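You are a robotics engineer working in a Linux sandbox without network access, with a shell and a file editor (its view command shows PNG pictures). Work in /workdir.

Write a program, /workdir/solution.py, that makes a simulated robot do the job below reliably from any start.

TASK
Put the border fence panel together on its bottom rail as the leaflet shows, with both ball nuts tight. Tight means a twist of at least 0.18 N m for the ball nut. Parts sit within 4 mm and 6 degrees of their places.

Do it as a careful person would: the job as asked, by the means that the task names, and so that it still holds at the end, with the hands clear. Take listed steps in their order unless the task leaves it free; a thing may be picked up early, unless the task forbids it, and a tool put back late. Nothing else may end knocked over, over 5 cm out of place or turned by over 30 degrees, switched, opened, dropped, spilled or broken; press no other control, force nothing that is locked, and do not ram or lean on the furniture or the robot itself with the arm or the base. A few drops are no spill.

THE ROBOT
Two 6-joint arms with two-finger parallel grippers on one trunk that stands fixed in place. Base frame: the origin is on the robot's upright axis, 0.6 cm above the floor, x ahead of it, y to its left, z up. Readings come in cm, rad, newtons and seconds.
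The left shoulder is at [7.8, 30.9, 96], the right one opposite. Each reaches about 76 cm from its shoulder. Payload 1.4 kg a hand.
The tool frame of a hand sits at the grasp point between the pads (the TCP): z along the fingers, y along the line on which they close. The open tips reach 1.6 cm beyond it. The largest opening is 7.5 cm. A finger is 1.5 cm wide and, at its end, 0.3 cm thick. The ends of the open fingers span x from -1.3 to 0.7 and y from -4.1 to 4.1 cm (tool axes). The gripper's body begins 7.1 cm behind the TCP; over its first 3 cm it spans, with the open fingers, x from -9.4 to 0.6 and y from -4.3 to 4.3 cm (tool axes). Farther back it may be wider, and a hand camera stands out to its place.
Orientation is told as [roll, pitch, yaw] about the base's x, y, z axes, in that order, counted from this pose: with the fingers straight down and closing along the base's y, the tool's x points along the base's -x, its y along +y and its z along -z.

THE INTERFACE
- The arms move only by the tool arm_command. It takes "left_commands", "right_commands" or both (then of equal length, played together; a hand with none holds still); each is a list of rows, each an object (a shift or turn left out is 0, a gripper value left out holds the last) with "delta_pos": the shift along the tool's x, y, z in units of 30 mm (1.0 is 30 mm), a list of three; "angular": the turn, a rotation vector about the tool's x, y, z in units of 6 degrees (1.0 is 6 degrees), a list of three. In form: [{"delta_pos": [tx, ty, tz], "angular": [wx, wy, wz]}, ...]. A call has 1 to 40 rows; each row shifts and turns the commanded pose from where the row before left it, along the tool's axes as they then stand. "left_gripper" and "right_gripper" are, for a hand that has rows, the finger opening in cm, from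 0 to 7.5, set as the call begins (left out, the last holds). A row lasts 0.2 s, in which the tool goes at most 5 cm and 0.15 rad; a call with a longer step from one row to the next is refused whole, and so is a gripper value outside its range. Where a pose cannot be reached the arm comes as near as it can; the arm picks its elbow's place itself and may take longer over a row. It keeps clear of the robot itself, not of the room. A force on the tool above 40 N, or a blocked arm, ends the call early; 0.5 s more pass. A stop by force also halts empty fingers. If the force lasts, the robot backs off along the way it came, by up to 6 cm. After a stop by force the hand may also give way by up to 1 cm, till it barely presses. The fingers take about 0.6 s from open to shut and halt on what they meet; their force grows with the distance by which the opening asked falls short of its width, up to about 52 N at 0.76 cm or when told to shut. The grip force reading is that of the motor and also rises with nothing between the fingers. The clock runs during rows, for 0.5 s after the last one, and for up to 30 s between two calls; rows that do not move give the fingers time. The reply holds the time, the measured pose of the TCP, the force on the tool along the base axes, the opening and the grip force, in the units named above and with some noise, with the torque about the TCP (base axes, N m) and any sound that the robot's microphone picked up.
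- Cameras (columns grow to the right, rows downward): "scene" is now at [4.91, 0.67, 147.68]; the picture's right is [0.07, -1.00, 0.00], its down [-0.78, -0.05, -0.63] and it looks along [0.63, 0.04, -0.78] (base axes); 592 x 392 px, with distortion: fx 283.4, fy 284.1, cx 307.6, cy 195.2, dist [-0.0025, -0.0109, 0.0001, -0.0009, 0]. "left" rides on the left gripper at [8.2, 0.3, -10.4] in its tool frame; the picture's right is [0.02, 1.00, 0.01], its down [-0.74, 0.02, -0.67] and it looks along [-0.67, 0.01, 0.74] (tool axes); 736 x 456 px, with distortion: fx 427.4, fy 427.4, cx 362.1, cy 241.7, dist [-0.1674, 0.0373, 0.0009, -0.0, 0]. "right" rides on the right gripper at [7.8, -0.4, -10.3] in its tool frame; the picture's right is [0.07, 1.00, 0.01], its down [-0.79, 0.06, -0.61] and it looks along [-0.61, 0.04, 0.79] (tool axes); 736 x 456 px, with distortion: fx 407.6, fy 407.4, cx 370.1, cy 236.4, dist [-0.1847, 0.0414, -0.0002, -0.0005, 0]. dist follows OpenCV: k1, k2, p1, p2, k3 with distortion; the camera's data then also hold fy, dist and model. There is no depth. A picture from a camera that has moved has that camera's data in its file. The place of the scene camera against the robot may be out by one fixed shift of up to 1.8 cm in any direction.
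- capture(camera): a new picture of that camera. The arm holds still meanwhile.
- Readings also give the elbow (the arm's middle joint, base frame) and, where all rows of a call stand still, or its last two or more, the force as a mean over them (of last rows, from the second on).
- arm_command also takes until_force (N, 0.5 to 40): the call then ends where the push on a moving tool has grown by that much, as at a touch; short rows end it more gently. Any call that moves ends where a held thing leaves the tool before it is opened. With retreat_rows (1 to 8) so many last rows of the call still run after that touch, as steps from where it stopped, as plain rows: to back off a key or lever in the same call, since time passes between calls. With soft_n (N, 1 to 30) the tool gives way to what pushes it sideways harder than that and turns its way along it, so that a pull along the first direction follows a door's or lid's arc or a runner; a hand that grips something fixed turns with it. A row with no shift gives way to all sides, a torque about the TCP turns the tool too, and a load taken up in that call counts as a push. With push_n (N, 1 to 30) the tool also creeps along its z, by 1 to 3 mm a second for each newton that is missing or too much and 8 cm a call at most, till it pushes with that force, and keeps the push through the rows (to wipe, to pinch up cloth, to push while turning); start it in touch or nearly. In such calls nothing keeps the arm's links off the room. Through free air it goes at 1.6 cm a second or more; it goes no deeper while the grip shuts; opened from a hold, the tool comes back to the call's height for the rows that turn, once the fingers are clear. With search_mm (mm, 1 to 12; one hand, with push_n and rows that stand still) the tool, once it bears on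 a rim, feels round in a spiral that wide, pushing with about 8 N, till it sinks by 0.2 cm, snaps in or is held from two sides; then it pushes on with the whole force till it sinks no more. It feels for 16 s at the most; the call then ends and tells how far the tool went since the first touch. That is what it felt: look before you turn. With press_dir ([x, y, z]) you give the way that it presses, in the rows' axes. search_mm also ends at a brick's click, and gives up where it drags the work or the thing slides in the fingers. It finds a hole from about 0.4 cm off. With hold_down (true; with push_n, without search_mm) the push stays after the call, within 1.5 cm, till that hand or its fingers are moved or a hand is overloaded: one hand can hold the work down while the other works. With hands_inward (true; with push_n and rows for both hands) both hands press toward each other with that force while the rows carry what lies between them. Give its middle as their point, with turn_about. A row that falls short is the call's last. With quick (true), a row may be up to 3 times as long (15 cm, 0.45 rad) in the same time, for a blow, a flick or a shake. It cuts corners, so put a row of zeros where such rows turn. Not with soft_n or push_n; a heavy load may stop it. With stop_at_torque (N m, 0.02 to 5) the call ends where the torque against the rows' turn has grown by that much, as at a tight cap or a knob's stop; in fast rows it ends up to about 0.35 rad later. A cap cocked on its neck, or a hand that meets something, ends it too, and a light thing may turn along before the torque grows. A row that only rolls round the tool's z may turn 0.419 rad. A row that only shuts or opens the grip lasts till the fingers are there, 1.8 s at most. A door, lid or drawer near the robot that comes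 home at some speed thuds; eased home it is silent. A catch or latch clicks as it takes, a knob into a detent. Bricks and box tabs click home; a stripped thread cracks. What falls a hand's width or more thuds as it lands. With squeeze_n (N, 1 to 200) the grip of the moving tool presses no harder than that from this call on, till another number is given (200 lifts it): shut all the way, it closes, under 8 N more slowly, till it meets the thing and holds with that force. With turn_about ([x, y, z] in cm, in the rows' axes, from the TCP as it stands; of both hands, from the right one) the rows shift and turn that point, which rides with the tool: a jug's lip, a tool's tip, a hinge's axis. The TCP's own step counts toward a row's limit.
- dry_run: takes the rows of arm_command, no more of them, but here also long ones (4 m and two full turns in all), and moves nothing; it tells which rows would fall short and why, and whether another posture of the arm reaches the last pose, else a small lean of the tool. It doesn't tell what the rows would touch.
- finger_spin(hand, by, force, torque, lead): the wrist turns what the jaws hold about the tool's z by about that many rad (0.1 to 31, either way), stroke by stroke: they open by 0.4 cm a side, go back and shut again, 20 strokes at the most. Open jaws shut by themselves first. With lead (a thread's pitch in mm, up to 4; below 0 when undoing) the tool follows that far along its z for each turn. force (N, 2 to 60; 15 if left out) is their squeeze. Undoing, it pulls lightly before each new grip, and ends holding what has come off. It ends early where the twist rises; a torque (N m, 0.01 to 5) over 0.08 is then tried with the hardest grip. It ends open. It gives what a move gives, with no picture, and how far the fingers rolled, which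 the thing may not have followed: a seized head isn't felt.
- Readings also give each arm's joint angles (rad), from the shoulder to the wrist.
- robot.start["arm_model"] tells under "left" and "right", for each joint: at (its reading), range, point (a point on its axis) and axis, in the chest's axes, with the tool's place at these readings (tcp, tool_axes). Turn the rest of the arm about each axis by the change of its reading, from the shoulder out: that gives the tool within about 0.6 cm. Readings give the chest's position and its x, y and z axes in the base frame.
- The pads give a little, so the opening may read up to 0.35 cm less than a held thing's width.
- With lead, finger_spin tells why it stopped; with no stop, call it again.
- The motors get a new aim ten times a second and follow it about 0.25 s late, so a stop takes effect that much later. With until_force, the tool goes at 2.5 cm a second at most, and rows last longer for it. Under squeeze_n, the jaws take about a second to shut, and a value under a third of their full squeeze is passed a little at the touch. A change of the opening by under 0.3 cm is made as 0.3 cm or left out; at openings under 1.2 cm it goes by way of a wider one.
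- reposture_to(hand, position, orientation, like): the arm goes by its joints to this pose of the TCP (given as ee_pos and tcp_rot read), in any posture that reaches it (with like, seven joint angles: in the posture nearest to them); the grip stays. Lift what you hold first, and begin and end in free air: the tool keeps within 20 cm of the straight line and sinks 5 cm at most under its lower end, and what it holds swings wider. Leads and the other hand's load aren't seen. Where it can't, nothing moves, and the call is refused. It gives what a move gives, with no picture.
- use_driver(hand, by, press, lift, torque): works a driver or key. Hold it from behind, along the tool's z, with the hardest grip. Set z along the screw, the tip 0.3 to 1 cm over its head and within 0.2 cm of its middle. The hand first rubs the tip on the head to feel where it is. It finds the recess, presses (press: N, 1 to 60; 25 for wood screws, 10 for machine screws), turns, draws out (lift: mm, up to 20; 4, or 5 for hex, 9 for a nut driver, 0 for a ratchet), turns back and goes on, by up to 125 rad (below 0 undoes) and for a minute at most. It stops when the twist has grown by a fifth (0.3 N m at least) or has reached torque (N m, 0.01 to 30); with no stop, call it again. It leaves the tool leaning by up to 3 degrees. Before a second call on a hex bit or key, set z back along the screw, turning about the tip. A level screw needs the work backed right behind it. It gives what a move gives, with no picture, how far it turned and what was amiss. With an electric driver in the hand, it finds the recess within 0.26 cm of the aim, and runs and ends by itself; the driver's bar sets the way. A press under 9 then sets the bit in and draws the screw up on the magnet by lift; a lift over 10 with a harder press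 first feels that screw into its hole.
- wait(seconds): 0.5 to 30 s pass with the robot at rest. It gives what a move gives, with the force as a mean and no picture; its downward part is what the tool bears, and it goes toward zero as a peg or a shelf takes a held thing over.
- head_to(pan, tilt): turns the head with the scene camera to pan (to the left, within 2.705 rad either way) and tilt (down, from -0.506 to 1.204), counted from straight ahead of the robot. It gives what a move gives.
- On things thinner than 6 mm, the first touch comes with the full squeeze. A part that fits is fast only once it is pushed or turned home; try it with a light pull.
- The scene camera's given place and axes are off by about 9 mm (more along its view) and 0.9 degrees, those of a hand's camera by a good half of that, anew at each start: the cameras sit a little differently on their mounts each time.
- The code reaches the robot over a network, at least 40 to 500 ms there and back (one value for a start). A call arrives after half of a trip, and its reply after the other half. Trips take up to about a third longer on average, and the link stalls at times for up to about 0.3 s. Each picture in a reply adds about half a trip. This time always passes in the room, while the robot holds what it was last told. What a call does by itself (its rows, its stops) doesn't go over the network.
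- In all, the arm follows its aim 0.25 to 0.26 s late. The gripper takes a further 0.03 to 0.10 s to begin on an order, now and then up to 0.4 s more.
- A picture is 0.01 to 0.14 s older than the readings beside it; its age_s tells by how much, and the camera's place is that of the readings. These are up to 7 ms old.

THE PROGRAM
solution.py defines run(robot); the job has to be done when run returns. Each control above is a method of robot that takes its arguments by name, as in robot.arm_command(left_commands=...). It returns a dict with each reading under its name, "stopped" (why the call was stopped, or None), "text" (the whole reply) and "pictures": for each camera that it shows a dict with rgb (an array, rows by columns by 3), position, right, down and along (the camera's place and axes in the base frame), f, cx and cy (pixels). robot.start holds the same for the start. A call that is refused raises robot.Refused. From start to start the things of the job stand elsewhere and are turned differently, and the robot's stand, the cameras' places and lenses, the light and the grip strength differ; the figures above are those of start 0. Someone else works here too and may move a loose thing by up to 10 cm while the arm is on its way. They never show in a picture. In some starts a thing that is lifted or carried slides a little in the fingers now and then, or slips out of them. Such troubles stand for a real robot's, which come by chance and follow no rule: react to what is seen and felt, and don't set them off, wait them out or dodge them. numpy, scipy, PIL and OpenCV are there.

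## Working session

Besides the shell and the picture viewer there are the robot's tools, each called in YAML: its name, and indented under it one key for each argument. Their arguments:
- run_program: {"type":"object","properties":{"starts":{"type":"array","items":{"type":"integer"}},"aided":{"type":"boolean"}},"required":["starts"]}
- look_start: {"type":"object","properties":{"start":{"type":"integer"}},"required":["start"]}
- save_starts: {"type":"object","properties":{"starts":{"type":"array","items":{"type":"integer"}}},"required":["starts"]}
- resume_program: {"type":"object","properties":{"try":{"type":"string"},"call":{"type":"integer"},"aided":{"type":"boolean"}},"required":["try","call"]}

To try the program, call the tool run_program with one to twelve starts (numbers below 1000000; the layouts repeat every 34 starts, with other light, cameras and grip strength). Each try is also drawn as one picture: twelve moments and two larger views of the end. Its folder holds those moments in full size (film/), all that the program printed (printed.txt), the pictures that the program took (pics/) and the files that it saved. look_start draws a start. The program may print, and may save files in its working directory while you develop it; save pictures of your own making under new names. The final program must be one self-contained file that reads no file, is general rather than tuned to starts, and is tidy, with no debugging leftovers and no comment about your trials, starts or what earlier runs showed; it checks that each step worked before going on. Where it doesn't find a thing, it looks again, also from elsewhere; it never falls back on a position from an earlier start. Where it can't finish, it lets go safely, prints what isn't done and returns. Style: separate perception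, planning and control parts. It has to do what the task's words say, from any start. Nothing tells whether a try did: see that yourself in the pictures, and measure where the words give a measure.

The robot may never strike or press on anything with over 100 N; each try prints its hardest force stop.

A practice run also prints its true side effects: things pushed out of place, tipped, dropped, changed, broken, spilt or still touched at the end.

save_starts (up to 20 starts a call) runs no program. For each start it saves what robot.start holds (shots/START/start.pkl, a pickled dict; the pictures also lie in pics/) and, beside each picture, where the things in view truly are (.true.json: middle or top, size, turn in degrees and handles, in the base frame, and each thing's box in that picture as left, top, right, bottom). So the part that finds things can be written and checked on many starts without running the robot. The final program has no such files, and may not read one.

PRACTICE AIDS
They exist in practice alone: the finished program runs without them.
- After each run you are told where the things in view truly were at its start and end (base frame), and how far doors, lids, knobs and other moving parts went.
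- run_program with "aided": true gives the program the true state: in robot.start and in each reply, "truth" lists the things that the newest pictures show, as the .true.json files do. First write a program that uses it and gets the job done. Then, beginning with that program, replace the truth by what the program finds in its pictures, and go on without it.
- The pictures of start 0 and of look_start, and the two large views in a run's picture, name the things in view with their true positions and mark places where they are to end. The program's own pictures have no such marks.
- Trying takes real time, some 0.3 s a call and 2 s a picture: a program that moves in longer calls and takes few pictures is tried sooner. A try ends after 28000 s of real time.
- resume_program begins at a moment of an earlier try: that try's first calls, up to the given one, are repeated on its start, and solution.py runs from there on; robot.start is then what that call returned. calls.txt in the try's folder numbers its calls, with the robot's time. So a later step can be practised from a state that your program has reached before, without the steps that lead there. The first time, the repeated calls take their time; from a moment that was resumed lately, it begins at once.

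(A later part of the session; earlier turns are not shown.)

```bash
cd /workdir/dev; cat src/50_plan.py src/52_moves.py src/53_order.py
```

```text
# =============================================================================
# Planning: room to move, and paths through it
# =============================================================================

JOINT_LEVERS = np.array([55, 50, 40, 25, 22, 12])
TRAVEL_MARGIN = 2.4


def cargo_spheres(kind, size, in_tool):
    """Rows of x, y, z and radius that cover a part which has this pose in the tool."""
    spheres = []
    for low, high in kind.shape.boxes * size:
        half = (high - low) / 2
        radius = 0.95 * norm(np.sort(half)[:2])
        reach = np.eye(3)[half.argmax()] * max(half.max() - 0.7 * radius, 0)
        for share in np.linspace(-1, 1, int(1.5 * norm(reach) / radius) + 2):
            spheres.append((*apply(in_tool, (low + high) / 2 + share * reach), radius))
    return np.array(spheres)


class Room:
    """What one arm has to keep clear of. Each box has a factor on the margin that it needs."""

    def __init__(self, world, arm, without=(), partner=True):
        self.arm = arm
        boxes = [(np.eye(4), (-50, -150, 0), (200, 150, world.bench), 0.35)]
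        boxes += [(np.eye(4), low, high, 1.5) for low, high in ROBOT_BODY.boxes]
        boxes += [(world.table.pose, *box, 0.5) for box in world.clutter]
        for part in world.parts:
            if part not in without and part.parent is not arm:
                for low, high in part.shape.boxes * part.size:
                    is_support = part.kind is BOTTOM_RAIL or (part.kind in (RACK, BOARD) and low[2] == 0)
                    boxes.append((part.pose, low, high, 0.35 if is_support else 1.0))
        frames, lows, highs, cares = (np.array(column, np.float32) for column in zip(*boxes))
        to_local = inverse(frames @ shift(*(lows + highs).T / 2)).astype(np.float32)
        self.to_local, self.halves, self.cares = to_local[:, :3], (highs - lows)[..., None] / 2, cares[:, None]
        self.balls = np.array([(6, 30 * side, 94, 6.0) for side in SIDES.values()])
        if partner:
            other = world.other(arm)
            self.add_arm(other, other.joints, other.opening)

    def add_arm(self, arm, joints, opening):
        self.balls = np.r_[self.balls, np.column_stack(arm.spheres(joints, opening))]

    def box_distances(self, points):
        """Rows: boxes. Columns: points."""
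        local = self.to_local @ np.vstack([points.T, np.ones(len(points))]).astype(np.float32)
        outside = np.maximum(np.abs(local, out=local) - self.halves, 0, out=local)
        return np.sqrt(np.einsum("bin,bin->bn", outside, outside))

    def gaps(self, points, radii, least_care=0.0):
        """The clearance of each sphere, divided by the factor of what is nearest."""
        to_boxes = (self.box_distances(points) - radii) / np.maximum(self.cares, least_care)
        to_balls = (cdist(points, self.balls[:, :3]) - self.balls[:, 3]).min(axis=1) - radii
        return np.minimum(to_boxes.min(axis=0), to_balls / 2)

    def ease(self, joints, opening, cargo=None, travelling=False):
        """For each row of joint angles, the clearance as a share of the margin that is wanted."""
        if len(joints) > 60:
            return np.concatenate([self.ease(some, opening, cargo, travelling) for some in np.array_split(joints, 2)])
        centres, radii = self.arm.spheres(joints, opening, cargo)
        first = len(LINK_SPHERES)
        gaps = self.gaps(centres.reshape(-1, 3), np.tile(radii, len(joints)), 0.8 * travelling).reshape(len(joints), -1)
        own = (norm(centres[:, first:, None] - centres[:, None, :4]) - radii[:4]).min(axis=2) - radii[first:]
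        gaps[:, first:] = np.minimum(gaps[:, first:], own)
        if travelling:
            return gaps[:, 2:].min(axis=1) / TRAVEL_MARGIN
        wanted = np.minimum(0.4 + 0.08 * norm(centres[0] - self.arm.links(joints[0])[6, :3, 3]) - 0.04 * opening, 2.0)
        return (gaps / wanted)[:, 2:].min(axis=1)


class PathFinder:
    """Bidirectional random trees in joint space. Long parts are carried nearly level."""

    def __init__(self, world, arm, goal, demand=1.0):
        self.arm, self.room, self.demand = arm, Room(world, arm), demand
        self.ends = np.array([arm.joints, goal])
        self.cargo = self.upright = None
        if arm.load:
            in_tool = arm.load.local
            self.cargo = cargo_spheres(arm.load.kind, world.size, in_tool)
            if arm.load.kind in (*BARS, TOP_RAIL):
                self.upright = in_tool[:3, 2]
                self.most_lean = self.leans(self.ends).max() + 0.4
        self.end_ease = self.room.ease(self.ends, arm.opening, self.cargo, True)
        self.least_room = min(0.03, joint_room(self.ends).min() - 0.001)

    def leans(self, joints):
        return np.arccos(np.clip(self.arm.links(joints)[:, 6, 2, :3] @ self.upright, -1, 1))

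    def allows(self, joints):
        good = joint_room(joints) >= self.least_room
        if self.upright is not None:
            good &= self.leans(joints) < self.most_lean
        if good.any():
            from_ends = norm((joints[good, None] - self.ends) * JOINT_LEVERS)
            needed = np.minimum(1, (self.end_ease - 0.1 + 0.05 * from_ends).min(axis=1))
            ease = self.room.ease(joints[good], self.arm.opening, self.cargo, True)
            good[good] = ease >= np.minimum(needed, needed * self.demand)
        return good

    def advance(self, start, goal):
        """The farthest allowed point on the straight way, and whether that is the goal."""
        way = np.linspace(start, goal, int(norm((goal - start) * JOINT_LEVERS) / 1.5) + 3)
        for first in range(1, len(way), 15):
            good = self.allows(way[first:first + 15])
            if not good.all():
                return way[max(first + good.argmin() - 2, 0)], False
        return goal, True

    def shorten(self, path):
        for _ in range(2):
            rest = [point for a, b in zip(path, path[1:]) for point in np.linspace(a, b, 4)[1:]]
            path = path[:1]
            while rest:
                index = next((k for k in range(len(rest) - 1, 0, -1) if self.advance(path[-1], rest[k])[1]), 0)
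                path, rest = path + [rest[index]], rest[index + 1:]
            path.reverse()
        return path

    def find(self):
        """Joint angles from the present ones to the goal, or None."""
        start, goal = self.ends
        if self.advance(start, goal)[1]:
            return [start, goal]
        random = np.random.default_rng(0)
        samples = start + random.uniform(-0.2, 1.2, (1500, 1)).clip(0, 1) * (goal - start)
        samples += random.normal(0, 1, samples.shape) * random.uniform(3, 22, (len(samples), 1)) / JOINT_LEVERS
        trees = [[[start]], [[goal]]]
        batches = (batch[self.allows(batch)] for batch in np.split(samples, 30))
        for count, sample in enumerate(itertools.islice(itertools.chain.from_iterable(batches), 200)):
            for tree in trees[::-1 if count % 2 else 1]:
                branch = min(tree, key=lambda each: norm((each[-1] - sample) * JOINT_LEVERS))
                sample, joined = self.advance(branch[-1], sample)
                tree.append(branch + [sample])
            if joined:
                return self.shorten(trees[0][-1] + trees[1][-1][-2::-1])
        return None


def plan_path(world, arm, goal):
    return PathFinder(world, arm, goal).find() or PathFinder(world, arm, goal, 0.5).find()


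# =============================================================================
# Planning: grasps, and moves from one place to another
# =============================================================================

TILTS = np.arange(-50, 101, 6) * DEG
FINGERTIP = 1.62
EASY_MOVE = 3.0

# Where a part may be gripped: x and z on the part, and the drawback of that spot.
GRIP_SPOTS = {
    SHOE: [(0, 0.6, 0)],
    PLAIN: [(0, 18.2, 0.2), (0, 16.5, 0.1), (0, 14.0, 0), (0, 10.5, 0)],
    TWISTED: [(0, 20.2, 0.2), (0, 18.5, 0.1), (0, 16.8, 0)],
    POST: [(0, 14.8, 0.1), (0, 13.0, 0), (0, 10.5, 0)],
    TOP_RAIL: [(x, 0.4, (x / 5) ** 2) for x in (0, -2, 2, -4, 4, -6, 6)],
    NUT: [(0, BALL_HEIGHT, 0)],
    FINIAL: [(0, 1.2, 0), (0, 4.1, 2.5)],
}


@dataclass(eq=False)
class Seat:
    """Where the leaflet wants a part: along the bottom rail, with its foot this high over the bench.
    It comes straight down from a rise above that."""
    kind: Kind
    x: float
    z: float
    rise: float

    def stations(self, world):
        return [Station(world.on_rail(self.x, self.z) @ turn(Z, yaw), self.rise, self)
                for yaw in np.arange(0, 6.28, self.kind.period)]

    def misfit(self, part):
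        """How far a part is off this seat, as a share of what will do."""
        place = inverse(part.world.on_rail(self.x, self.z)) @ part.pose
        yaw = wrap(heading(place), self.kind.period) * (self.kind is not NUT)
        play = 0.3 + 0.03 * (self.z - RAIL_TOP) * (self.z > RAIL_TOP)
        return max(norm(place[:2, 3]) / play, abs(place[2, 3]) / 0.3, lean(place) / (5 * DEG), abs(yaw) / (8 * DEG))


PICKETS = list(zip((PLAIN, TWISTED, TWISTED, PLAIN), PICKET_PLACES))
SHORT_FIRST = sorted(PICKETS, key=lambda picket: picket[0] is TWISTED)
LEAFLET_STEPS = [
    [Seat(SHOE, x, RAIL_TOP, 3) for x in PICKET_PLACES],
    [Seat(kind, x, HOLE_FLOOR, 7) for kind, x in SHORT_FIRST],
    [Seat(POST, x, HOLE_FLOOR, 6) for x in POST_PLACES],
    [Seat(TOP_RAIL, 0, HOLE_FLOOR + POST_SHOULDER, 8)],
    [Seat(NUT, x, HOLE_FLOOR + POST_SHOULDER + TOP_RAIL_THICKNESS, 4) for x in POST_PLACES],
    [Seat(FINIAL, x, HOLE_FLOOR + kind.shape.extent[2] - SOCKET_DEPTH, 4) for kind, x in SHORT_FIRST],
]


@dataclass
class Station:
    """A pose of a part, how far the part moves straight up or down there, and the seat that this is, if any."""
    pose: np.ndarray
    rise: float
    seat: Seat = None


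@dataclass
class Holds:
    """Tool poses in a part's axes, their drawbacks, and how wide the fingers open for them."""
    poses: np.ndarray
    drawbacks: np.ndarray
    opening: float


@dataclass
class Move:
    """One pick and place. The hold is the tool's pose in the part's axes."""
    part: Part
    arm: Arm
    hold: np.ndarray
    opening: float
    target: Station
    cost: float


def cheapest(moves):
    return min((move for move in moves if move and np.isfinite(move.cost)), key=lambda move: move.cost, default=None)


def lift_of(kind):
    return 5.0 if kind in BARS else 3.5


def holds_across(world, kind, place, closings):
    """Tool poses in the axes of a part that has this pose, with the fingers closing in these directions."""
    holds, drawbacks = [np.zeros((0, 4, 4))], [np.zeros(0)]
    for closing, (x, z, drawback) in itertools.product(closings, GRIP_SPOTS[kind]):
        along_axis = abs(closing @ place[:3, 2])
        if max(abs(closing[2]), along_axis) < 0.6:
            spot = apply(place, np.array([x, 0, z]) * world.size)
            height = spot[2] - (place[2, 3] if kind is SHOE and lean(place) < 0.6 else world.support(spot))
            depth = np.clip(FINGERTIP + 0.25 - height, 0.4, 1.3)
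            lift = np.maximum((FINGERTIP - depth) * np.cos(TILTS) + 0.45 * np.abs(np.sin(TILTS)) + 0.2 - height, 0)
            front = unit(np.cross(UP, closing))
            upright = pose(np.c_[front, closing, np.cross(front, closing)], spot)
            holds.append(inverse(place) @ shift(z=lift) @ upright @ turn(Y, -TILTS) @ shift(z=-depth))
            drawbacks.append(drawback + 3 * along_axis + 0.1 * (TILTS - 0.5) ** 2)
    return np.concatenate(holds), np.concatenate(drawbacks)


def possible_holds(world, kind, place):
    """By the faces with the fingers wide or narrow and, for small things, also over the corners."""
    width, around = kind.width * world.size, turn(Z, np.arange(24) * 15 * DEG)[:, :3, 1]
    poses, drawbacks = holds_across(world, kind, place, around if kind is NUT else around[::6] @ place[:3, :3].T)
    if kind is TOP_RAIL:
        poses, drawbacks = (each[np.abs(poses[:, 0, 1]) < 0.5] for each in (poses, drawbacks))
    holds = [Holds(poses, drawbacks, width + 1.6), Holds(poses, drawbacks + 0.6, width + 0.9)]
    if kind in (SHOE, FINIAL):
        poses, drawbacks = holds_across(world, kind, place, np.delete(around, np.s_[::6], 0) @ place[:3, :3].T)
        holds.append(Holds(poses, drawbacks + 1.5, 1.33 * width + 0.9))
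    return holds


def standoff(kind, tools):
    """The poses from which the open hand comes to these grasps, and to which it withdraws."""
    if kind in BARS:
        return tools @ shift(z=-4.5)
    return shift(z=2.5 if kind is FINIAL else 1.5) @ tools @ shift(z=-3.0)


def swung(tool, point, axis, angles):
    """The tool pose turned by each of the angles about an axis through a point."""
    swings = np.array([from_twist(np.r_[0, 0, 0, angle * axis]) for angle in angles])
    return shift(*point) @ swings @ shift(*-point) @ tool


def spiral(tool, point, radius, swing):
    """Tool poses that spiral out from this one and back, swinging about the upright through a point."""
    rows = np.arange(1, 25)
    growth = np.minimum(rows / 17, (rows[-1] - rows) / 5).clip(0, 1)
    offsets = shift(radius * growth * np.cos(1.0 * rows), radius * growth * np.sin(1.0 * rows))
    return offsets @ swung(tool, point, UP, swing * growth * np.sin(0.6 * rows))


def corner_first(tool, point, diagonal):
    """Tool poses that dip one corner of a blunt foot into its hole, slide it home and set it upright."""
    rows = np.arange(20)
    along = np.interp(rows, (4, 10), (-0.4, 0.05))
    height = np.interp(rows, (0, 4, 12, 19), (0.7, 0, 0, -0.4))
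    tilt = np.interp(rows, (10, 17), (0.13, 0))
    return shift(*(np.outer(diagonal, along) + np.outer(UP, height))) @ swung(tool, point, np.cross(UP, diagonal), tilt)


class MovePlanner:
    """Chooses the arm, the grasp and, where one move will not do, a stopover for a part."""

    def __init__(self, world, part, without=()):
        self.world, self.part, self.kind = world, part, part.kind
        self.rooms = {arm: Room(world, arm, [part, *without], partner=False) for arm in world.arms.values()}
        if part.is_held:
            self.grasps = [(part.parent, Holds(inverse(part.local)[None], np.zeros(1), part.parent.opening + 1.2))]
        else:
            self.grasps = self.grasps_at(Station(part.pose, lift_of(part.kind)), possible_holds(world, part.kind, part.pose))

    def costs(self, arm, stations, holds, rough=False):
        """How awkward it is to work at each station (rows) with each hold; rough leaves out the obstacles."""
        places = np.array([station.pose for station in stations])[:, None]
        tools = places @ holds.poses
        away, above = standoff(self.kind, tools), shift(z=[[station.rise] for station in stations]) @ tools
        keys = [tools, away, above] + ([] if rough else [(tools + away) / 2, (tools + above) / 2])
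        if self.kind is NUT and stations[0].seat:
            keys += [places @ turn(Z, swing) @ holds.poses for swing in (-0.6, -1.2)]
        joints = arm.solve(np.stack(keys, axis=2))
        room = joint_room(joints).min(axis=2)
        costs = np.where(room > 0.015, 2 * np.maximum(1 - room / 0.2, 0) ** 2, np.inf)
        costs += np.nan_to_num(0.5 * joints[..., 0, 4] ** 4) + holds.drawbacks
        for key in range(0 if rough else len(keys)):
            alive = np.isfinite(costs)
            if alive.any():
                ease = self.rooms[arm].ease(joints[alive, key], holds.opening)
                costs[alive] += np.where(ease > 0.3, 3 * np.maximum(1 - ease / 1.3, 0) ** 2, np.inf)
        return costs

    def grasps_at(self, station, choices):
        """Pairs of an arm and the holds that it can use at a station, with that cost in their drawbacks."""
        grasps, random = [], np.random.default_rng()
        for arm, holds in itertools.product(self.rooms, choices):
            costs = self.costs(arm, [station], holds)[0] + random.uniform(0, self.part.setbacks, len(holds.poses))
            usable = np.argsort(costs)[:min(np.isfinite(costs).sum(), 120)]
            if len(usable):
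                grasps.append((arm, Holds(holds.poses[usable], costs[usable], holds.opening)))
        return grasps

    def best_move(self, grasps, targets):
        best = None
        for arm, holds in sorted(grasps, key=lambda grasp: grasp[1].drawbacks[0]):
            if not best or holds.drawbacks[0] < best.cost:
                costs = self.costs(arm, targets, holds)
                target, hold = np.unravel_index(costs.argmin(), costs.shape)
                best = cheapest([best, Move(self.part, arm, holds.poses[hold], holds.opening, targets[target], costs.min())])
        return best

    def rough_costs(self, grasps, targets):
        return np.min([np.full(len(targets), np.inf)] + [self.costs(arm, targets, holds, True).min(axis=1)
                                                         for arm, holds in grasps], axis=0)

    def stopovers(self, count=120):
        """Free places on the bench where the part can stand. A nut may also be laid down another way round."""
        world, kind, random = self.world, self.kind, np.random.default_rng()
        spots = bench_grid(world, 1.0)
        spots = random.choice(spots[np.hypot(spots[:, 0] - 6, np.abs(spots[:, 1]) - 30) < 56], 3000)
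        places = shift(*spots.T) @ turn(Z, random.uniform(-np.pi, np.pi, len(spots)))
        leans = random.choice([0, kind.leans[0]] if kind in (NUT, FINIAL, SHOE) and lean(self.part.pose) > 0.5 else [0], len(spots))
        places = places @ np.array([kind.resting(leaning, world.size) for leaning in leans])
        spheres = cargo_spheres(kind, world.size, np.eye(4))
        points = (places[:, None] @ shift(*spheres[:, :3].T))[..., :3, 3]
        points[..., 2] = world.bench + 1
        room = Room(world, None, [self.part], partner=False)
        gaps = room.box_distances(points.reshape(-1, 3))[1:].min(axis=0).reshape(len(places), -1)
        gaps = (np.minimum(gaps, world.inside_bench(points)) - spheres[:, 3]).min(axis=1)
        if kind in BARS:
            gaps = np.minimum(gaps, np.abs(apply(inverse(world.rail.pose), places[:, :3, 3])[:, 0]) - 22)
        return [Station(place, 3.0) for place in places[gaps > min(2.5, gaps.max() - 1)][:count]]

    def by_stopover(self, targets):
        """The first of two moves that bring the part to one of the targets, with the cost of both."""
        stopovers = self.stopovers()
        first = self.rough_costs(self.grasps, stopovers)
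        moves = []
        for index in np.argsort(first + self.onward_costs(stopovers, targets))[:8]:
            move = self.best_move(self.grasps, [stopovers[index]])
            if move and targets:
                place = move.target.pose
                onward = self.best_move(self.grasps_at(move.target, possible_holds(self.world, self.kind, place)[:1]), targets)
                move.cost += 1 + (onward.cost if onward else 15 + 5 * lean(place))
            moves.append(move)
        return cheapest(moves)

    def onward_costs(self, stopovers, targets):
        """Roughly what it takes to get from each stopover to one of the targets."""
        upright = possible_holds(self.world, self.kind, shift(z=self.world.bench))[:1]
        costs = self.rough_costs([grasp for target in targets[:4] for grasp in self.grasps_at(target, upright)], stopovers)
        return np.minimum(costs, 10) + [3 * lean(stopover.pose) for stopover in stopovers]

    def plan(self, targets, direct_only=False):
        direct = self.best_move(self.grasps, targets) if targets else None
        if not self.grasps or direct_only or (direct and direct.cost < EASY_MOVE):
            return direct
        return cheapest([direct, self.by_stopover(targets)])


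# =============================================================================
# Planning: what to do next
# =============================================================================

def open_seats(world):
    taken = [part.seat for part in world.parts]
    return [seat for step in LEAFLET_STEPS for seat in step if seat not in taken]


def is_ready(world, seat):
    """Whether all is in place that cannot be fitted after this seat is filled."""
    waiting = open_seats(world)
    if seat.kind in (SHOE, *BARS):
        return seat is next(other for other in waiting if other.x == seat.x)
    return waiting[0].kind is seat.kind


def plan_for(world, seats, parts, without=()):
    """The best move of one of the parts toward one of the seats."""
    planners = [MovePlanner(world, part, without) for part in parts if any(part.kind is seat.kind for seat in seats)]
    for direct_only, seat in itertools.product((True, False), seats):
        move = cheapest(planner.plan(seat.stations(world), direct_only) for planner in planners if planner.kind is seat.kind)
        if move and (move.cost < EASY_MOVE or not direct_only):
            return move
    return None


def next_move(world):
    """The next move in the leaflet's order, or None."""
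    held = [part for part in world.parts if part.is_held]
    parts = held or [part for part in world.parts if part.is_loose and part.certainty == SURE and part.setbacks < 5]
    for step in LEAFLET_STEPS:
        move = plan_for(world, [seat for seat in step if seat in open_seats(world) and is_ready(world, seat)], parts)
        if move:
            return move
    return MovePlanner(world, held[0]).plan([]) if held else None
```

```bash
cd /workdir/dev; cat src/55_views.py src/60_driver.py src/65_eyes.py
```

```text
# =============================================================================
# Planning: where to look from
# =============================================================================

@dataclass
class Mate:
    """A point on a carried part, and the point on another part that it has to meet."""
    part: Part
    point: tuple
    base: Part
    base_point: tuple

    @property
    def here(self):
        return self.part.point(*self.point)

    @property
    def there(self):
        return self.base.point(*self.base_point)

    @property
    def doubt(self):
        """How ill known the sideways gap between the two points is."""
        covariance = self.part.world.doubt(self.part, self.base, self.here)
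        return np.sqrt(np.linalg.eigvalsh(covariance[:2, :2])[-1])


def stages_of(world, part, seat, place):
    """The groups of mates that a part meets, one after the other, on its way down to this pose."""
    def tops(*kinds):
        bases = [base for base in world.of_kind(*kinds) if base.seat and (seat.kind is TOP_RAIL or base.seat.x == seat.x)]
        return [Mate(part, (round(place[:3, 0] @ world.rail.pose[:3, 0]) * (base.seat.x - seat.x), 0, 0),
                     base, (0, 0, base.shape.extent[2])) for base in bases]

    into_rail = [Mate(part, (0, 0, 0), world.rail, (seat.x, 0, RAIL_TOP))]
    stages = {SHOE: [into_rail], PLAIN: [tops(SHOE), into_rail], TWISTED: [tops(SHOE), into_rail], POST: [into_rail],
              TOP_RAIL: [tops(TWISTED), tops(PLAIN), tops(POST)], NUT: [tops(POST)], FINIAL: [tops(PLAIN, TWISTED)]}
    return [mates for mates in stages[seat.kind] if mates]


def view_points(world, arm, target, distances, count=40, bearing=None):
    """Free joint angles, the handiest first, at which the arm's camera looks past its fingers at a point."""
    random, tries, room = np.random.default_rng(), 6000, Room(world, arm)
    rays = unit(np.c_[random.uniform(-0.55, 0.55, tries), random.uniform(-0.36, -0.05, tries), np.ones(tries)])
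    in_camera = rays * random.uniform(*distances, (tries, 1))
    fingers = Screen([(inverse(arm.camera.local), hand_shape(FULL_OPENING).slabs, 1.0)])
    in_tool = apply(arm.camera.local, in_camera[~fingers.hides(in_camera)])
    yaws, tilts, rolls = random.uniform((-2.6, -0.5, -0.3), (2.6, 1.3, 0.3), (len(in_tool), 3)).T
    tools = shift(*target) @ tool_axes(yaws, tilts) @ turn(Z, rolls) @ shift(*-in_tool.T)
    joints, to_eyes = arm.solve(tools), (tools @ arm.camera.local)[:, :3, 3] - target
    usable = (joint_room(joints) > 0.08) & (np.abs(joints[:, 4]) < 1.15)
    if bearing is not None:
        usable &= bearing(unit(to_eyes))
    usable[usable] = room.gaps(tools[usable, :3, 3], 3.0) > TRAVEL_MARGIN
    usable[usable] = ~world.screen(shift(*target), None, [arm, *world.parts]).hides(to_eyes[usable])
    joints = joints[usable][:5 * count]
    if len(joints):
        joints = joints[room.ease(joints, FULL_OPENING, travelling=True) > 1.05][:count]
    return joints[np.argsort(norm((joints - arm.joints) * JOINT_LEVERS))]


def sight(world, arm, joints, part, about):
    """Information that a picture would give on a part's twist, in world axes about a point."""
    eye = arm.links(joints)[6] @ arm.camera.local
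    seen = inverse(eye) @ part.pose
    information = OutlineFitter(arm.lens, part.shape, seen, world.size, np.eye(7),
                                world.screen(eye, arm, [part])).promise()
    information = np.linalg.solve(np.eye(6) + information @ fit_floor(seen, part.shape)[:6, :6], information)
    carry = adjoint(inverse(part.pose) @ shift(*about))
    return carry.T @ information @ carry


def views_of_mate(world, arm, mate):
    """Joint angles from which a picture tells much about a mate's gap, the best first."""
    rows = adjoint(shift(*-mate.here) @ mate.part.pose) @ world.relative_rows(mate.part, mate.base)
    known = np.linalg.inv(rows @ world.covariance @ rows.T + np.diag(np.square([0.05] * 3 + [0.001] * 3)))
    steady = np.diag(1 / np.square([0.2] * 3 + [0.004] * 3))

    def drawback(joints):
        of_part, of_base = (sight(world, arm, joints, each, mate.here) for each in (mate.part, mate.base))
        gained = of_part - of_part @ np.linalg.solve(of_part + of_base + steady, of_part)
        doubt = np.sqrt(np.trace(np.linalg.inv(known + gained)[:2, :2]))
        return doubt * (1 + 0.002 * norm((joints - arm.joints) * JOINT_LEVERS))

    target = (mate.here + mate.there) / 2
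    return sorted(view_points(world, arm, target, (16, 40), bearing=lambda way: way[:, 2] > 0.15), key=drawback)


def views_of_part(world, arm, part, distances, bearing=None):
    """Joint angles from which the arm's camera sees a part, the best first."""

    def drawback(joints):
        seen = np.trace(sight(world, arm, joints, part, part.centre)[:3, :3])
        return -np.sqrt(seen) / (1 + 0.004 * norm((joints - arm.joints) * JOINT_LEVERS))

    return sorted(view_points(world, arm, part.centre, distances, 20, bearing), key=drawback)


class Search:
    """Chooses views that show the suspects, and the spots of the bench that no hand has looked at."""

    def __init__(self, world, scene, clue=None):
        self.world, self.spots = world, bench_grid(world, 2.5) + UP
        self.spots = self.spots[world.inside_bench(self.spots) > 1]
        self.spots = self.spots[Room(world, None, world.suspects, False).gaps(self.spots + 0.5 * UP, 1.2, 1) > 0]
        self.weights = np.where(world.in_view(scene, world.head.pose, None, self.spots), 0.05, 1.0)
        middle, reach = (world.rail.centre, 40) if clue is None else (clue, 18)
        self.weights *= np.exp(-0.5 * (norm((self.spots - middle)[:, :2]) / reach) ** 2)
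        self.weights *= apply(inverse(world.rail.pose), self.spots)[:, 1] < 28
        self.urgency = {}

    def _shown(self, arm, eye):
        in_view = self.world.in_view(arm.lens, eye, arm, self.spots)
        return in_view & (norm(self.spots - eye[:3, 3]) < CLOSE_VIEW - 3)

    def _merit(self, arm, joints):
        world, eye = self.world, arm.links(joints)[6] @ arm.camera.local
        merit = self.weights @ self._shown(arm, eye)
        for part, urgency in self.urgency.items():
            way = eye[:3, 3] - part.centre
            nearness = np.clip((CLOSE_VIEW - norm(way)) / 10, 0, 1)
            if nearness and (part.certainty == SUSPECT or unit(way) @ part.first_bearing < NEW_SIDE - 0.01):
                merit += urgency * nearness * world.share_in_view(arm.lens, eye, arm, part) ** 3
        return merit / (1 + 0.002 * norm((joints - arm.joints) * JOINT_LEVERS))

    def next_views(self):
        """An arm and its view points, the best first, for the place that is most in need of a look."""
        self.urgency = {part: self.urgency.get(part, 30.0) for part in self.world.unsure}
        nearby = cdist(self.spots, self.spots) < 8
        best = (nearby @ self.weights).argmax()
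        suspect = max(self.urgency, key=self.urgency.get, default=None)
        target = suspect.centre if suspect and self.urgency[suspect] > nearby[best] @ self.weights else self.spots[best]
        arm = min(self.world.arms.values(), key=lambda each: norm(each.foot.pose[:3, 3] - target))
        views = view_points(self.world, arm, target, (20, 38), 30, lambda way: way[:, 2] > 0.45)
        views = sorted(views, key=lambda joints: -self._merit(arm, joints))
        self.weights[norm(self.spots - target) < 8] *= 0.5
        for part in self.urgency:
            self.urgency[part] *= 0.5 if norm(part.centre - target) < 1 else 1
        return arm, views

    def note_view(self, arm):
        self.weights[self._shown(arm, arm.camera.pose)] *= 0.15


# =============================================================================
# Control: moving the arms
# =============================================================================

ROW_SHIFT, ROW_TURN, MOST_ROWS = 3.0, 6 * DEG, 40
FRICTION = np.array([0.005, 0.0045, 0.003, 0.005, 0.0075, 0.007])
FRICTION_UNDER_LOAD = np.array([0, 0.001, 0.0014, 0.003, 0.003, 0])
SMALLEST_STEP = np.array([0.0025, 0.004, 0.005, 0.006, 0.007, 0.006])
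STEP_NOISE = np.array([0.0012, 0.002, 0.0025, 0.0025, 0.0022, 0.0022])
COMPLIANCE = 1 / np.array([80, 80, 80, 10, 10, 10])
JOINT_SETS = np.array(list(itertools.product((0, 1), repeat=6)))[1:]


class Setback(Exception):
    """A step did not work out; it may be tried again."""


def row_lengths(way):
    """The steps between joint angles, as shares of what one row can do."""
    rows = inverse(forward(way[:-1])) @ forward(way[1:])
    return np.maximum(norm(rows[:, :3, 3]) / 4, Rotation.from_matrix(rows[:, :3, :3]).magnitude() / 0.15)


class Trail:
    """Learns how far each joint rests behind its command: by friction, by a load and by an offset."""

    def __init__(self, arm):
        self.arm = arm
        self.gains = np.tile([1.0, 1.0, 0.0], (6, 1))
        self.covariance = np.tile(np.diag(np.square([0.4, 0.3, 0.003])), (6, 1, 1))
        self.ways = np.zeros(6)

    def terms(self, joints, ways):
        borne, load = np.zeros(6), self.arm.load
        if load:
            links = link_frames(joints)
            centre = apply(links[6] @ load.local, load.shape.centre)
            borne = joint_twists(links, shift(*centre))[2] * 0.0981 * load.kind.mass * load.world.size ** 3
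        friction = FRICTION + FRICTION_UNDER_LOAD * np.abs(gravity_torques(joints) - borne)
        return np.c_[ways * friction, borne * COMPLIANCE, np.ones(6)]

    def lead(self, joints, ways):
        return (self.terms(joints, ways) * self.gains).sum(axis=1)

    def learn(self, moved):
        terms = self.terms(self.arm.joints, self.ways) * moved[:, None]
        cross = np.einsum("jab,jb->ja", self.covariance, terms)
        variance = (cross * terms).sum(axis=1) + 0.003 ** 2
        miss = self.arm.command - self.arm.joints - (terms * self.gains).sum(axis=1)
        self.gains += cross * (np.clip(miss, -3 * np.sqrt(variance), 3 * np.sqrt(variance)) / variance)[:, None]
        self.gains[:, 0] = self.gains[:, 0].clip(0.3, 3.0)
        self.covariance -= cross[:, :, None] * cross[:, None] / variance[:, None, None]
        self.covariance += np.diag(np.square([0.03, 0.02, 0.0002]))

    def forget_offset(self):
        self.gains[:, 2] = self.covariance[:, 2] = self.covariance[:, :, 2] = 0
        self.covariance[:, 2, 2] = 0.01 ** 2


class Driver:
    """Turns wished poses into rows for the robot, and keeps the arms' readings fresh."""

    def __init__(self, robot, world):
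        self.robot, self.world = robot, world
        self.trails = {arm: Trail(arm) for arm in world.arms.values()}
        self.is_still = True

    def call(self, name, **arguments):
        try:
            reply = getattr(self.robot, name)(**arguments)
        except self.robot.Refused as refusal:
            raise Setback(f"{name} was refused: {refusal}") from refusal
        for arm in self.world.arms.values():
            arm.read(reply)
        return reply

    def play(self, arm, commands, opening=None, **options):
        """Plays joint commands, one to a row as far as a row goes. Tells whether all were carried out."""
        way = np.vstack([arm.command, commands])
        commands = [command for start, stop, length in zip(way, way[1:], row_lengths(way))
                    for command in np.linspace(start, stop, int(length / 0.97) + 2)[1:]]
        for first in range(0, len(commands), MOST_ROWS):
            some = commands[first:first + MOST_ROWS]
            tools = forward(np.vstack([arm.command, some]))
            steps = [to_twist(step) for step in inverse(tools[:-1]) @ tools[1:]]
            options[f"{arm.name}_commands"] = [
                {"delta_pos": (step[:3] / ROW_SHIFT).tolist(), "angular": (step[3:] / ROW_TURN).tolist()}
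                for step in steps]
            if opening is not None:
                options[f"{arm.name}_gripper"] = float(np.clip(opening, 0, FULL_OPENING))
            reply = self.call("arm_command", **options)
            self.is_still, arm.command = np.abs(some[-1] - arm.command).max() < 0.06, np.array(some[-1])
            if reply["stopped"] or "out of reach" in reply["text"]:
                arm.command = arm.joints
                self.trails[arm].forget_offset()
                return False
        return True

    def follow(self, arm, way, opening=None, free=True, strain=0.0, **options):
        """Leads the joints along a way, with commands that run ahead by what they trail and by the strain."""
        trail, at, commands = self.trails[arm], arm.joints, []
        turned_at = at
        for joints in way:
            moves = np.abs(joints - at) > 0.3 * SMALLEST_STEP
            ways = np.where(moves, np.sign(joints - at), trail.ways)
            turned_at = np.where(ways != trail.ways, at, turned_at)
            trail.ways, at = ways, np.where(moves, joints, at)
            commands.append(joints + trail.lead(joints, ways))
        done = self.play(arm, np.add(commands, strain), opening, **options)
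        if done and free:
            trail.learn((arm.joints - turned_at) * trail.ways > 0.003)
        return done

    def travel(self, arm, goal, opening=None):
        """Goes to the joint angles by a free path."""
        path = plan_path(self.world, arm, goal) if np.isfinite(goal).all() else None
        if path is None:
            raise Setback(f"the {arm.name} arm finds no way")
        way = []
        for start, stop in zip(path, path[1:]):
            for count in itertools.count(2):
                steps = np.minimum(np.minimum(np.arange(count) + 1, np.arange(count)[::-1] + 0.4) / 2.5, 1)
                leg = start + np.r_[0, np.cumsum(steps)][:, None] / steps.sum() * (stop - start)
                if row_lengths(leg).max() < 0.85:
                    break
            way += list(leg[1:])
        if not self.follow(arm, way, opening):
            raise Setback(f"the {arm.name} arm was stopped on its way")

    def glide(self, arm, tool, step=0.7, **options):
        """Goes straight to a tool pose."""
        twist = to_twist(inverse(arm.pose) @ tool)
        count = int(max(norm(twist[:3]) / step, norm(twist[3:]) / 0.06)) + 2
        way = arm.solve(np.array([between(arm.pose, tool, share) for share in np.linspace(0, 1, count + 1)]))
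        if joint_room(way).min() < -0.02:
            raise Setback(f"the {arm.name} arm cannot reach that far")
        way += (arm.joints - way[0]) * np.linspace(1, 0, count + 1)[:, None]
        return self.follow(arm, way[1:], **options)

    def settle(self, arm, tool, point, tolerances, tries=8, free=True):
        """Nudges the joints till the tool has the pose, judged in world axes at a point riding on it.

        A joint that sticks moves only by jumps, so each nudge uses the set of
        joints that is likely to leave the least error.
        """
        trail, riding = self.trails[arm], apply(inverse(arm.pose), point)
        boost = np.zeros(6)
        for attempt in range(tries + 1):
            now = arm.pose
            miss = np.r_[apply(tool, riding) - apply(now, riding), to_twist(tool @ inverse(now))[3:]] / tolerances
            if norm(miss) < 1 + 0.07 * attempt or attempt == tries:
                return norm(miss)
            twists = joint_twists(arm.links(arm.joints), shift(*apply(now, riding))) / np.array(tolerances)[:, None]
            chosen = twists * JOINT_SETS[:, None]
            steps = np.linalg.pinv(chosen) @ miss * JOINT_SETS
            steps = np.sign(steps) * np.clip(np.abs(steps), SMALLEST_STEP, 0.03)
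            step = steps[np.argmin(norm(miss - steps @ twists.T) ** 2 + ((chosen * STEP_NOISE) ** 2).sum(axis=(1, 2)))]
            boost *= np.sign(step) == trail.ways
            trail.ways, before = np.where(step != 0, np.sign(step), trail.ways), arm.joints
            resting = np.clip(arm.command - before, trail.lead(before, -0.8), trail.lead(before, 0.8))
            command = before + np.where(step != 0, step + trail.lead(before, trail.ways) + boost * trail.ways, resting)
            self.play(arm, [(arm.command + command) / 2, command] if norm(step) > 0.02 else [command])
            moved = (arm.joints - before) * np.sign(step) > 0.0015
            boost = np.where(moved, 0, boost + 0.4 * SMALLEST_STEP)
            if free:
                trail.learn(moved)

    def press(self, arm, tools, point, forces):
        """Goes through the tool poses while a point that rides on the tool pushes with these forces (N)."""
        riding, way = apply(inverse(arm.pose), point), arm.solve(tools)
        if joint_room(way).min() < -0.02:
            raise Setback(f"the {arm.name} arm cannot reach that far")
        levers = np.array([joint_twists(arm.links(joints), shift(*apply(tool, riding)))[:3] / 100
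                           for joints, tool in zip(way, tools)])
        torques = (levers * np.broadcast_to(forces, (len(way), 3))[..., None]).sum(axis=1)
        self.follow(arm, way, free=False, strain=torques * COMPLIANCE)

    def relax(self, arm):
        """Stops pushing and bearing: the hand gives way to what it holds."""
        trail = self.trails[arm]
        for _ in range(3):
            slack = arm.joints + trail.gains[:, 2]
            if (np.abs(arm.command - slack) < 0.008 + trail.lead(arm.joints, 1) - trail.lead(arm.joints, 0)).all():
                break
            self.play(arm, [(arm.command + slack) / 2, slack])

    def rest(self, arm):
        """After a long move the joints creep on for a moment."""
        if not self.is_still:
            self.play(arm, [arm.command])

    def grip(self, arm, opening, **options):
        """Sets the fingers and waits till they are at rest."""
        self.play(arm, [arm.command], opening, **options)
        for _ in range(3):
            before = arm.opening
            if opening and abs(before - opening) < 0.3:
                break
            self.play(arm, [arm.command])
            if abs(arm.opening - before) < 0.03:
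                break


class Eyes:
    """Takes pictures and brings what they show into the world."""

    def __init__(self, robot, world, driver):
        self.robot, self.world, self.driver = robot, world, driver

    def capture(self, name):
        return Picture(self.robot.capture(camera=name)["pictures"][name])

    def look(self, arm, *wanted):
        """Measures the wanted things, and the near ones, with a hand's camera.

        Tells for each whether it was seen, or None if it was out of view.
        """
        self.driver.rest(arm)
        world, picture, fits, seen = self.world, self.capture(arm.name), {}, {}
        near = [part for part in world.parts if norm(part.centre - arm.camera.pose[:3, 3]) < CLOSE_VIEW
                and part.certainty and part.kind not in (LEAFLET, BOARD)]
        for thing in dict.fromkeys([world.rail, *wanted, *near]):
            least, upset = (0.5, isinstance(thing, Part)) if thing in wanted else (0.68, 0)
            fit = world.measure(picture, arm.camera, thing, max(least, 0.62 * (thing is world.rail)), upset)
            if thing in world.of_kind(BOTTOM_RAIL, RACK) and fit and fit.merit < 0.6 and fit.shown > 0.3:
                if self.follow_fixtures(self.capture("scene")):
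                    fit = world.measure(picture, arm.camera, thing, least)
            fits[thing], seen[thing] = fit, fit and bool(fit.merit >= least)
        doubtful = []
        for part in near:
            fit = fits[part]
            if fit and part.kind in LOOSE_KINDS and not part.is_held and fit.shown > 0.55:
                if fit.merit > 0.68:
                    part.note_sighting(arm.camera)
                elif part.certainty == SEEN:
                    part.certainty, seen[part] = SUSPECT, False
                elif not seen[part]:
                    doubtful.append(part)
        if doubtful or world.unsure or world.missing(*LOOSE_KINDS):
            finder = Finder(world, picture, arm.camera, [part for part in world.unsure if not seen.get(part)])
            finder.trace_boards(0.8)
            self.drop_gone(finder, doubtful)
            finder.find_parts()
        return seen

    def drop_gone(self, finder, doubtful):
        for part in doubtful:
            if finder.is_gone(part):
                self.world.lose(part)

    def follow_fixtures(self, scene):
        """Tells whether someone has moved the bottom rail or a board, and notes where to."""
        world, moves = self.world, [0]
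        for fixture in world.of_kind(BOTTOM_RAIL, RACK, BOARD):
            fit, before = world.match(scene, world.head, fixture), fixture.centre
            if fit and fit.merit < 0.55:
                world.measure(scene, world.head, fixture, upset=4.0)
                moves.append(norm(fixture.centre - before))
        return max(moves) > 0.3

    def overview(self):
        """Looks over the whole bench with the head's camera, for what has been moved or is not yet found."""
        world, scene = self.world, self.capture("scene")
        if world.head is None:
            world.head = Frame(world, scene.told_pose, [1.1, 1.1, 1.3, 0.01, 0.01, 0.01])
        self.follow_fixtures(scene)
        finder = Finder(world, scene, world.head)
        finder.find_fixtures()
        if not world.missing(*FIXTURES):
            fits = {part: world.match(scene, world.head, part) for part in world.parts if part.is_loose and part.certainty}
            self.drop_gone(finder, [part for part, fit in fits.items() if not fit or fit.merit < 0.5])
            finder.find_parts()
        return scene
```

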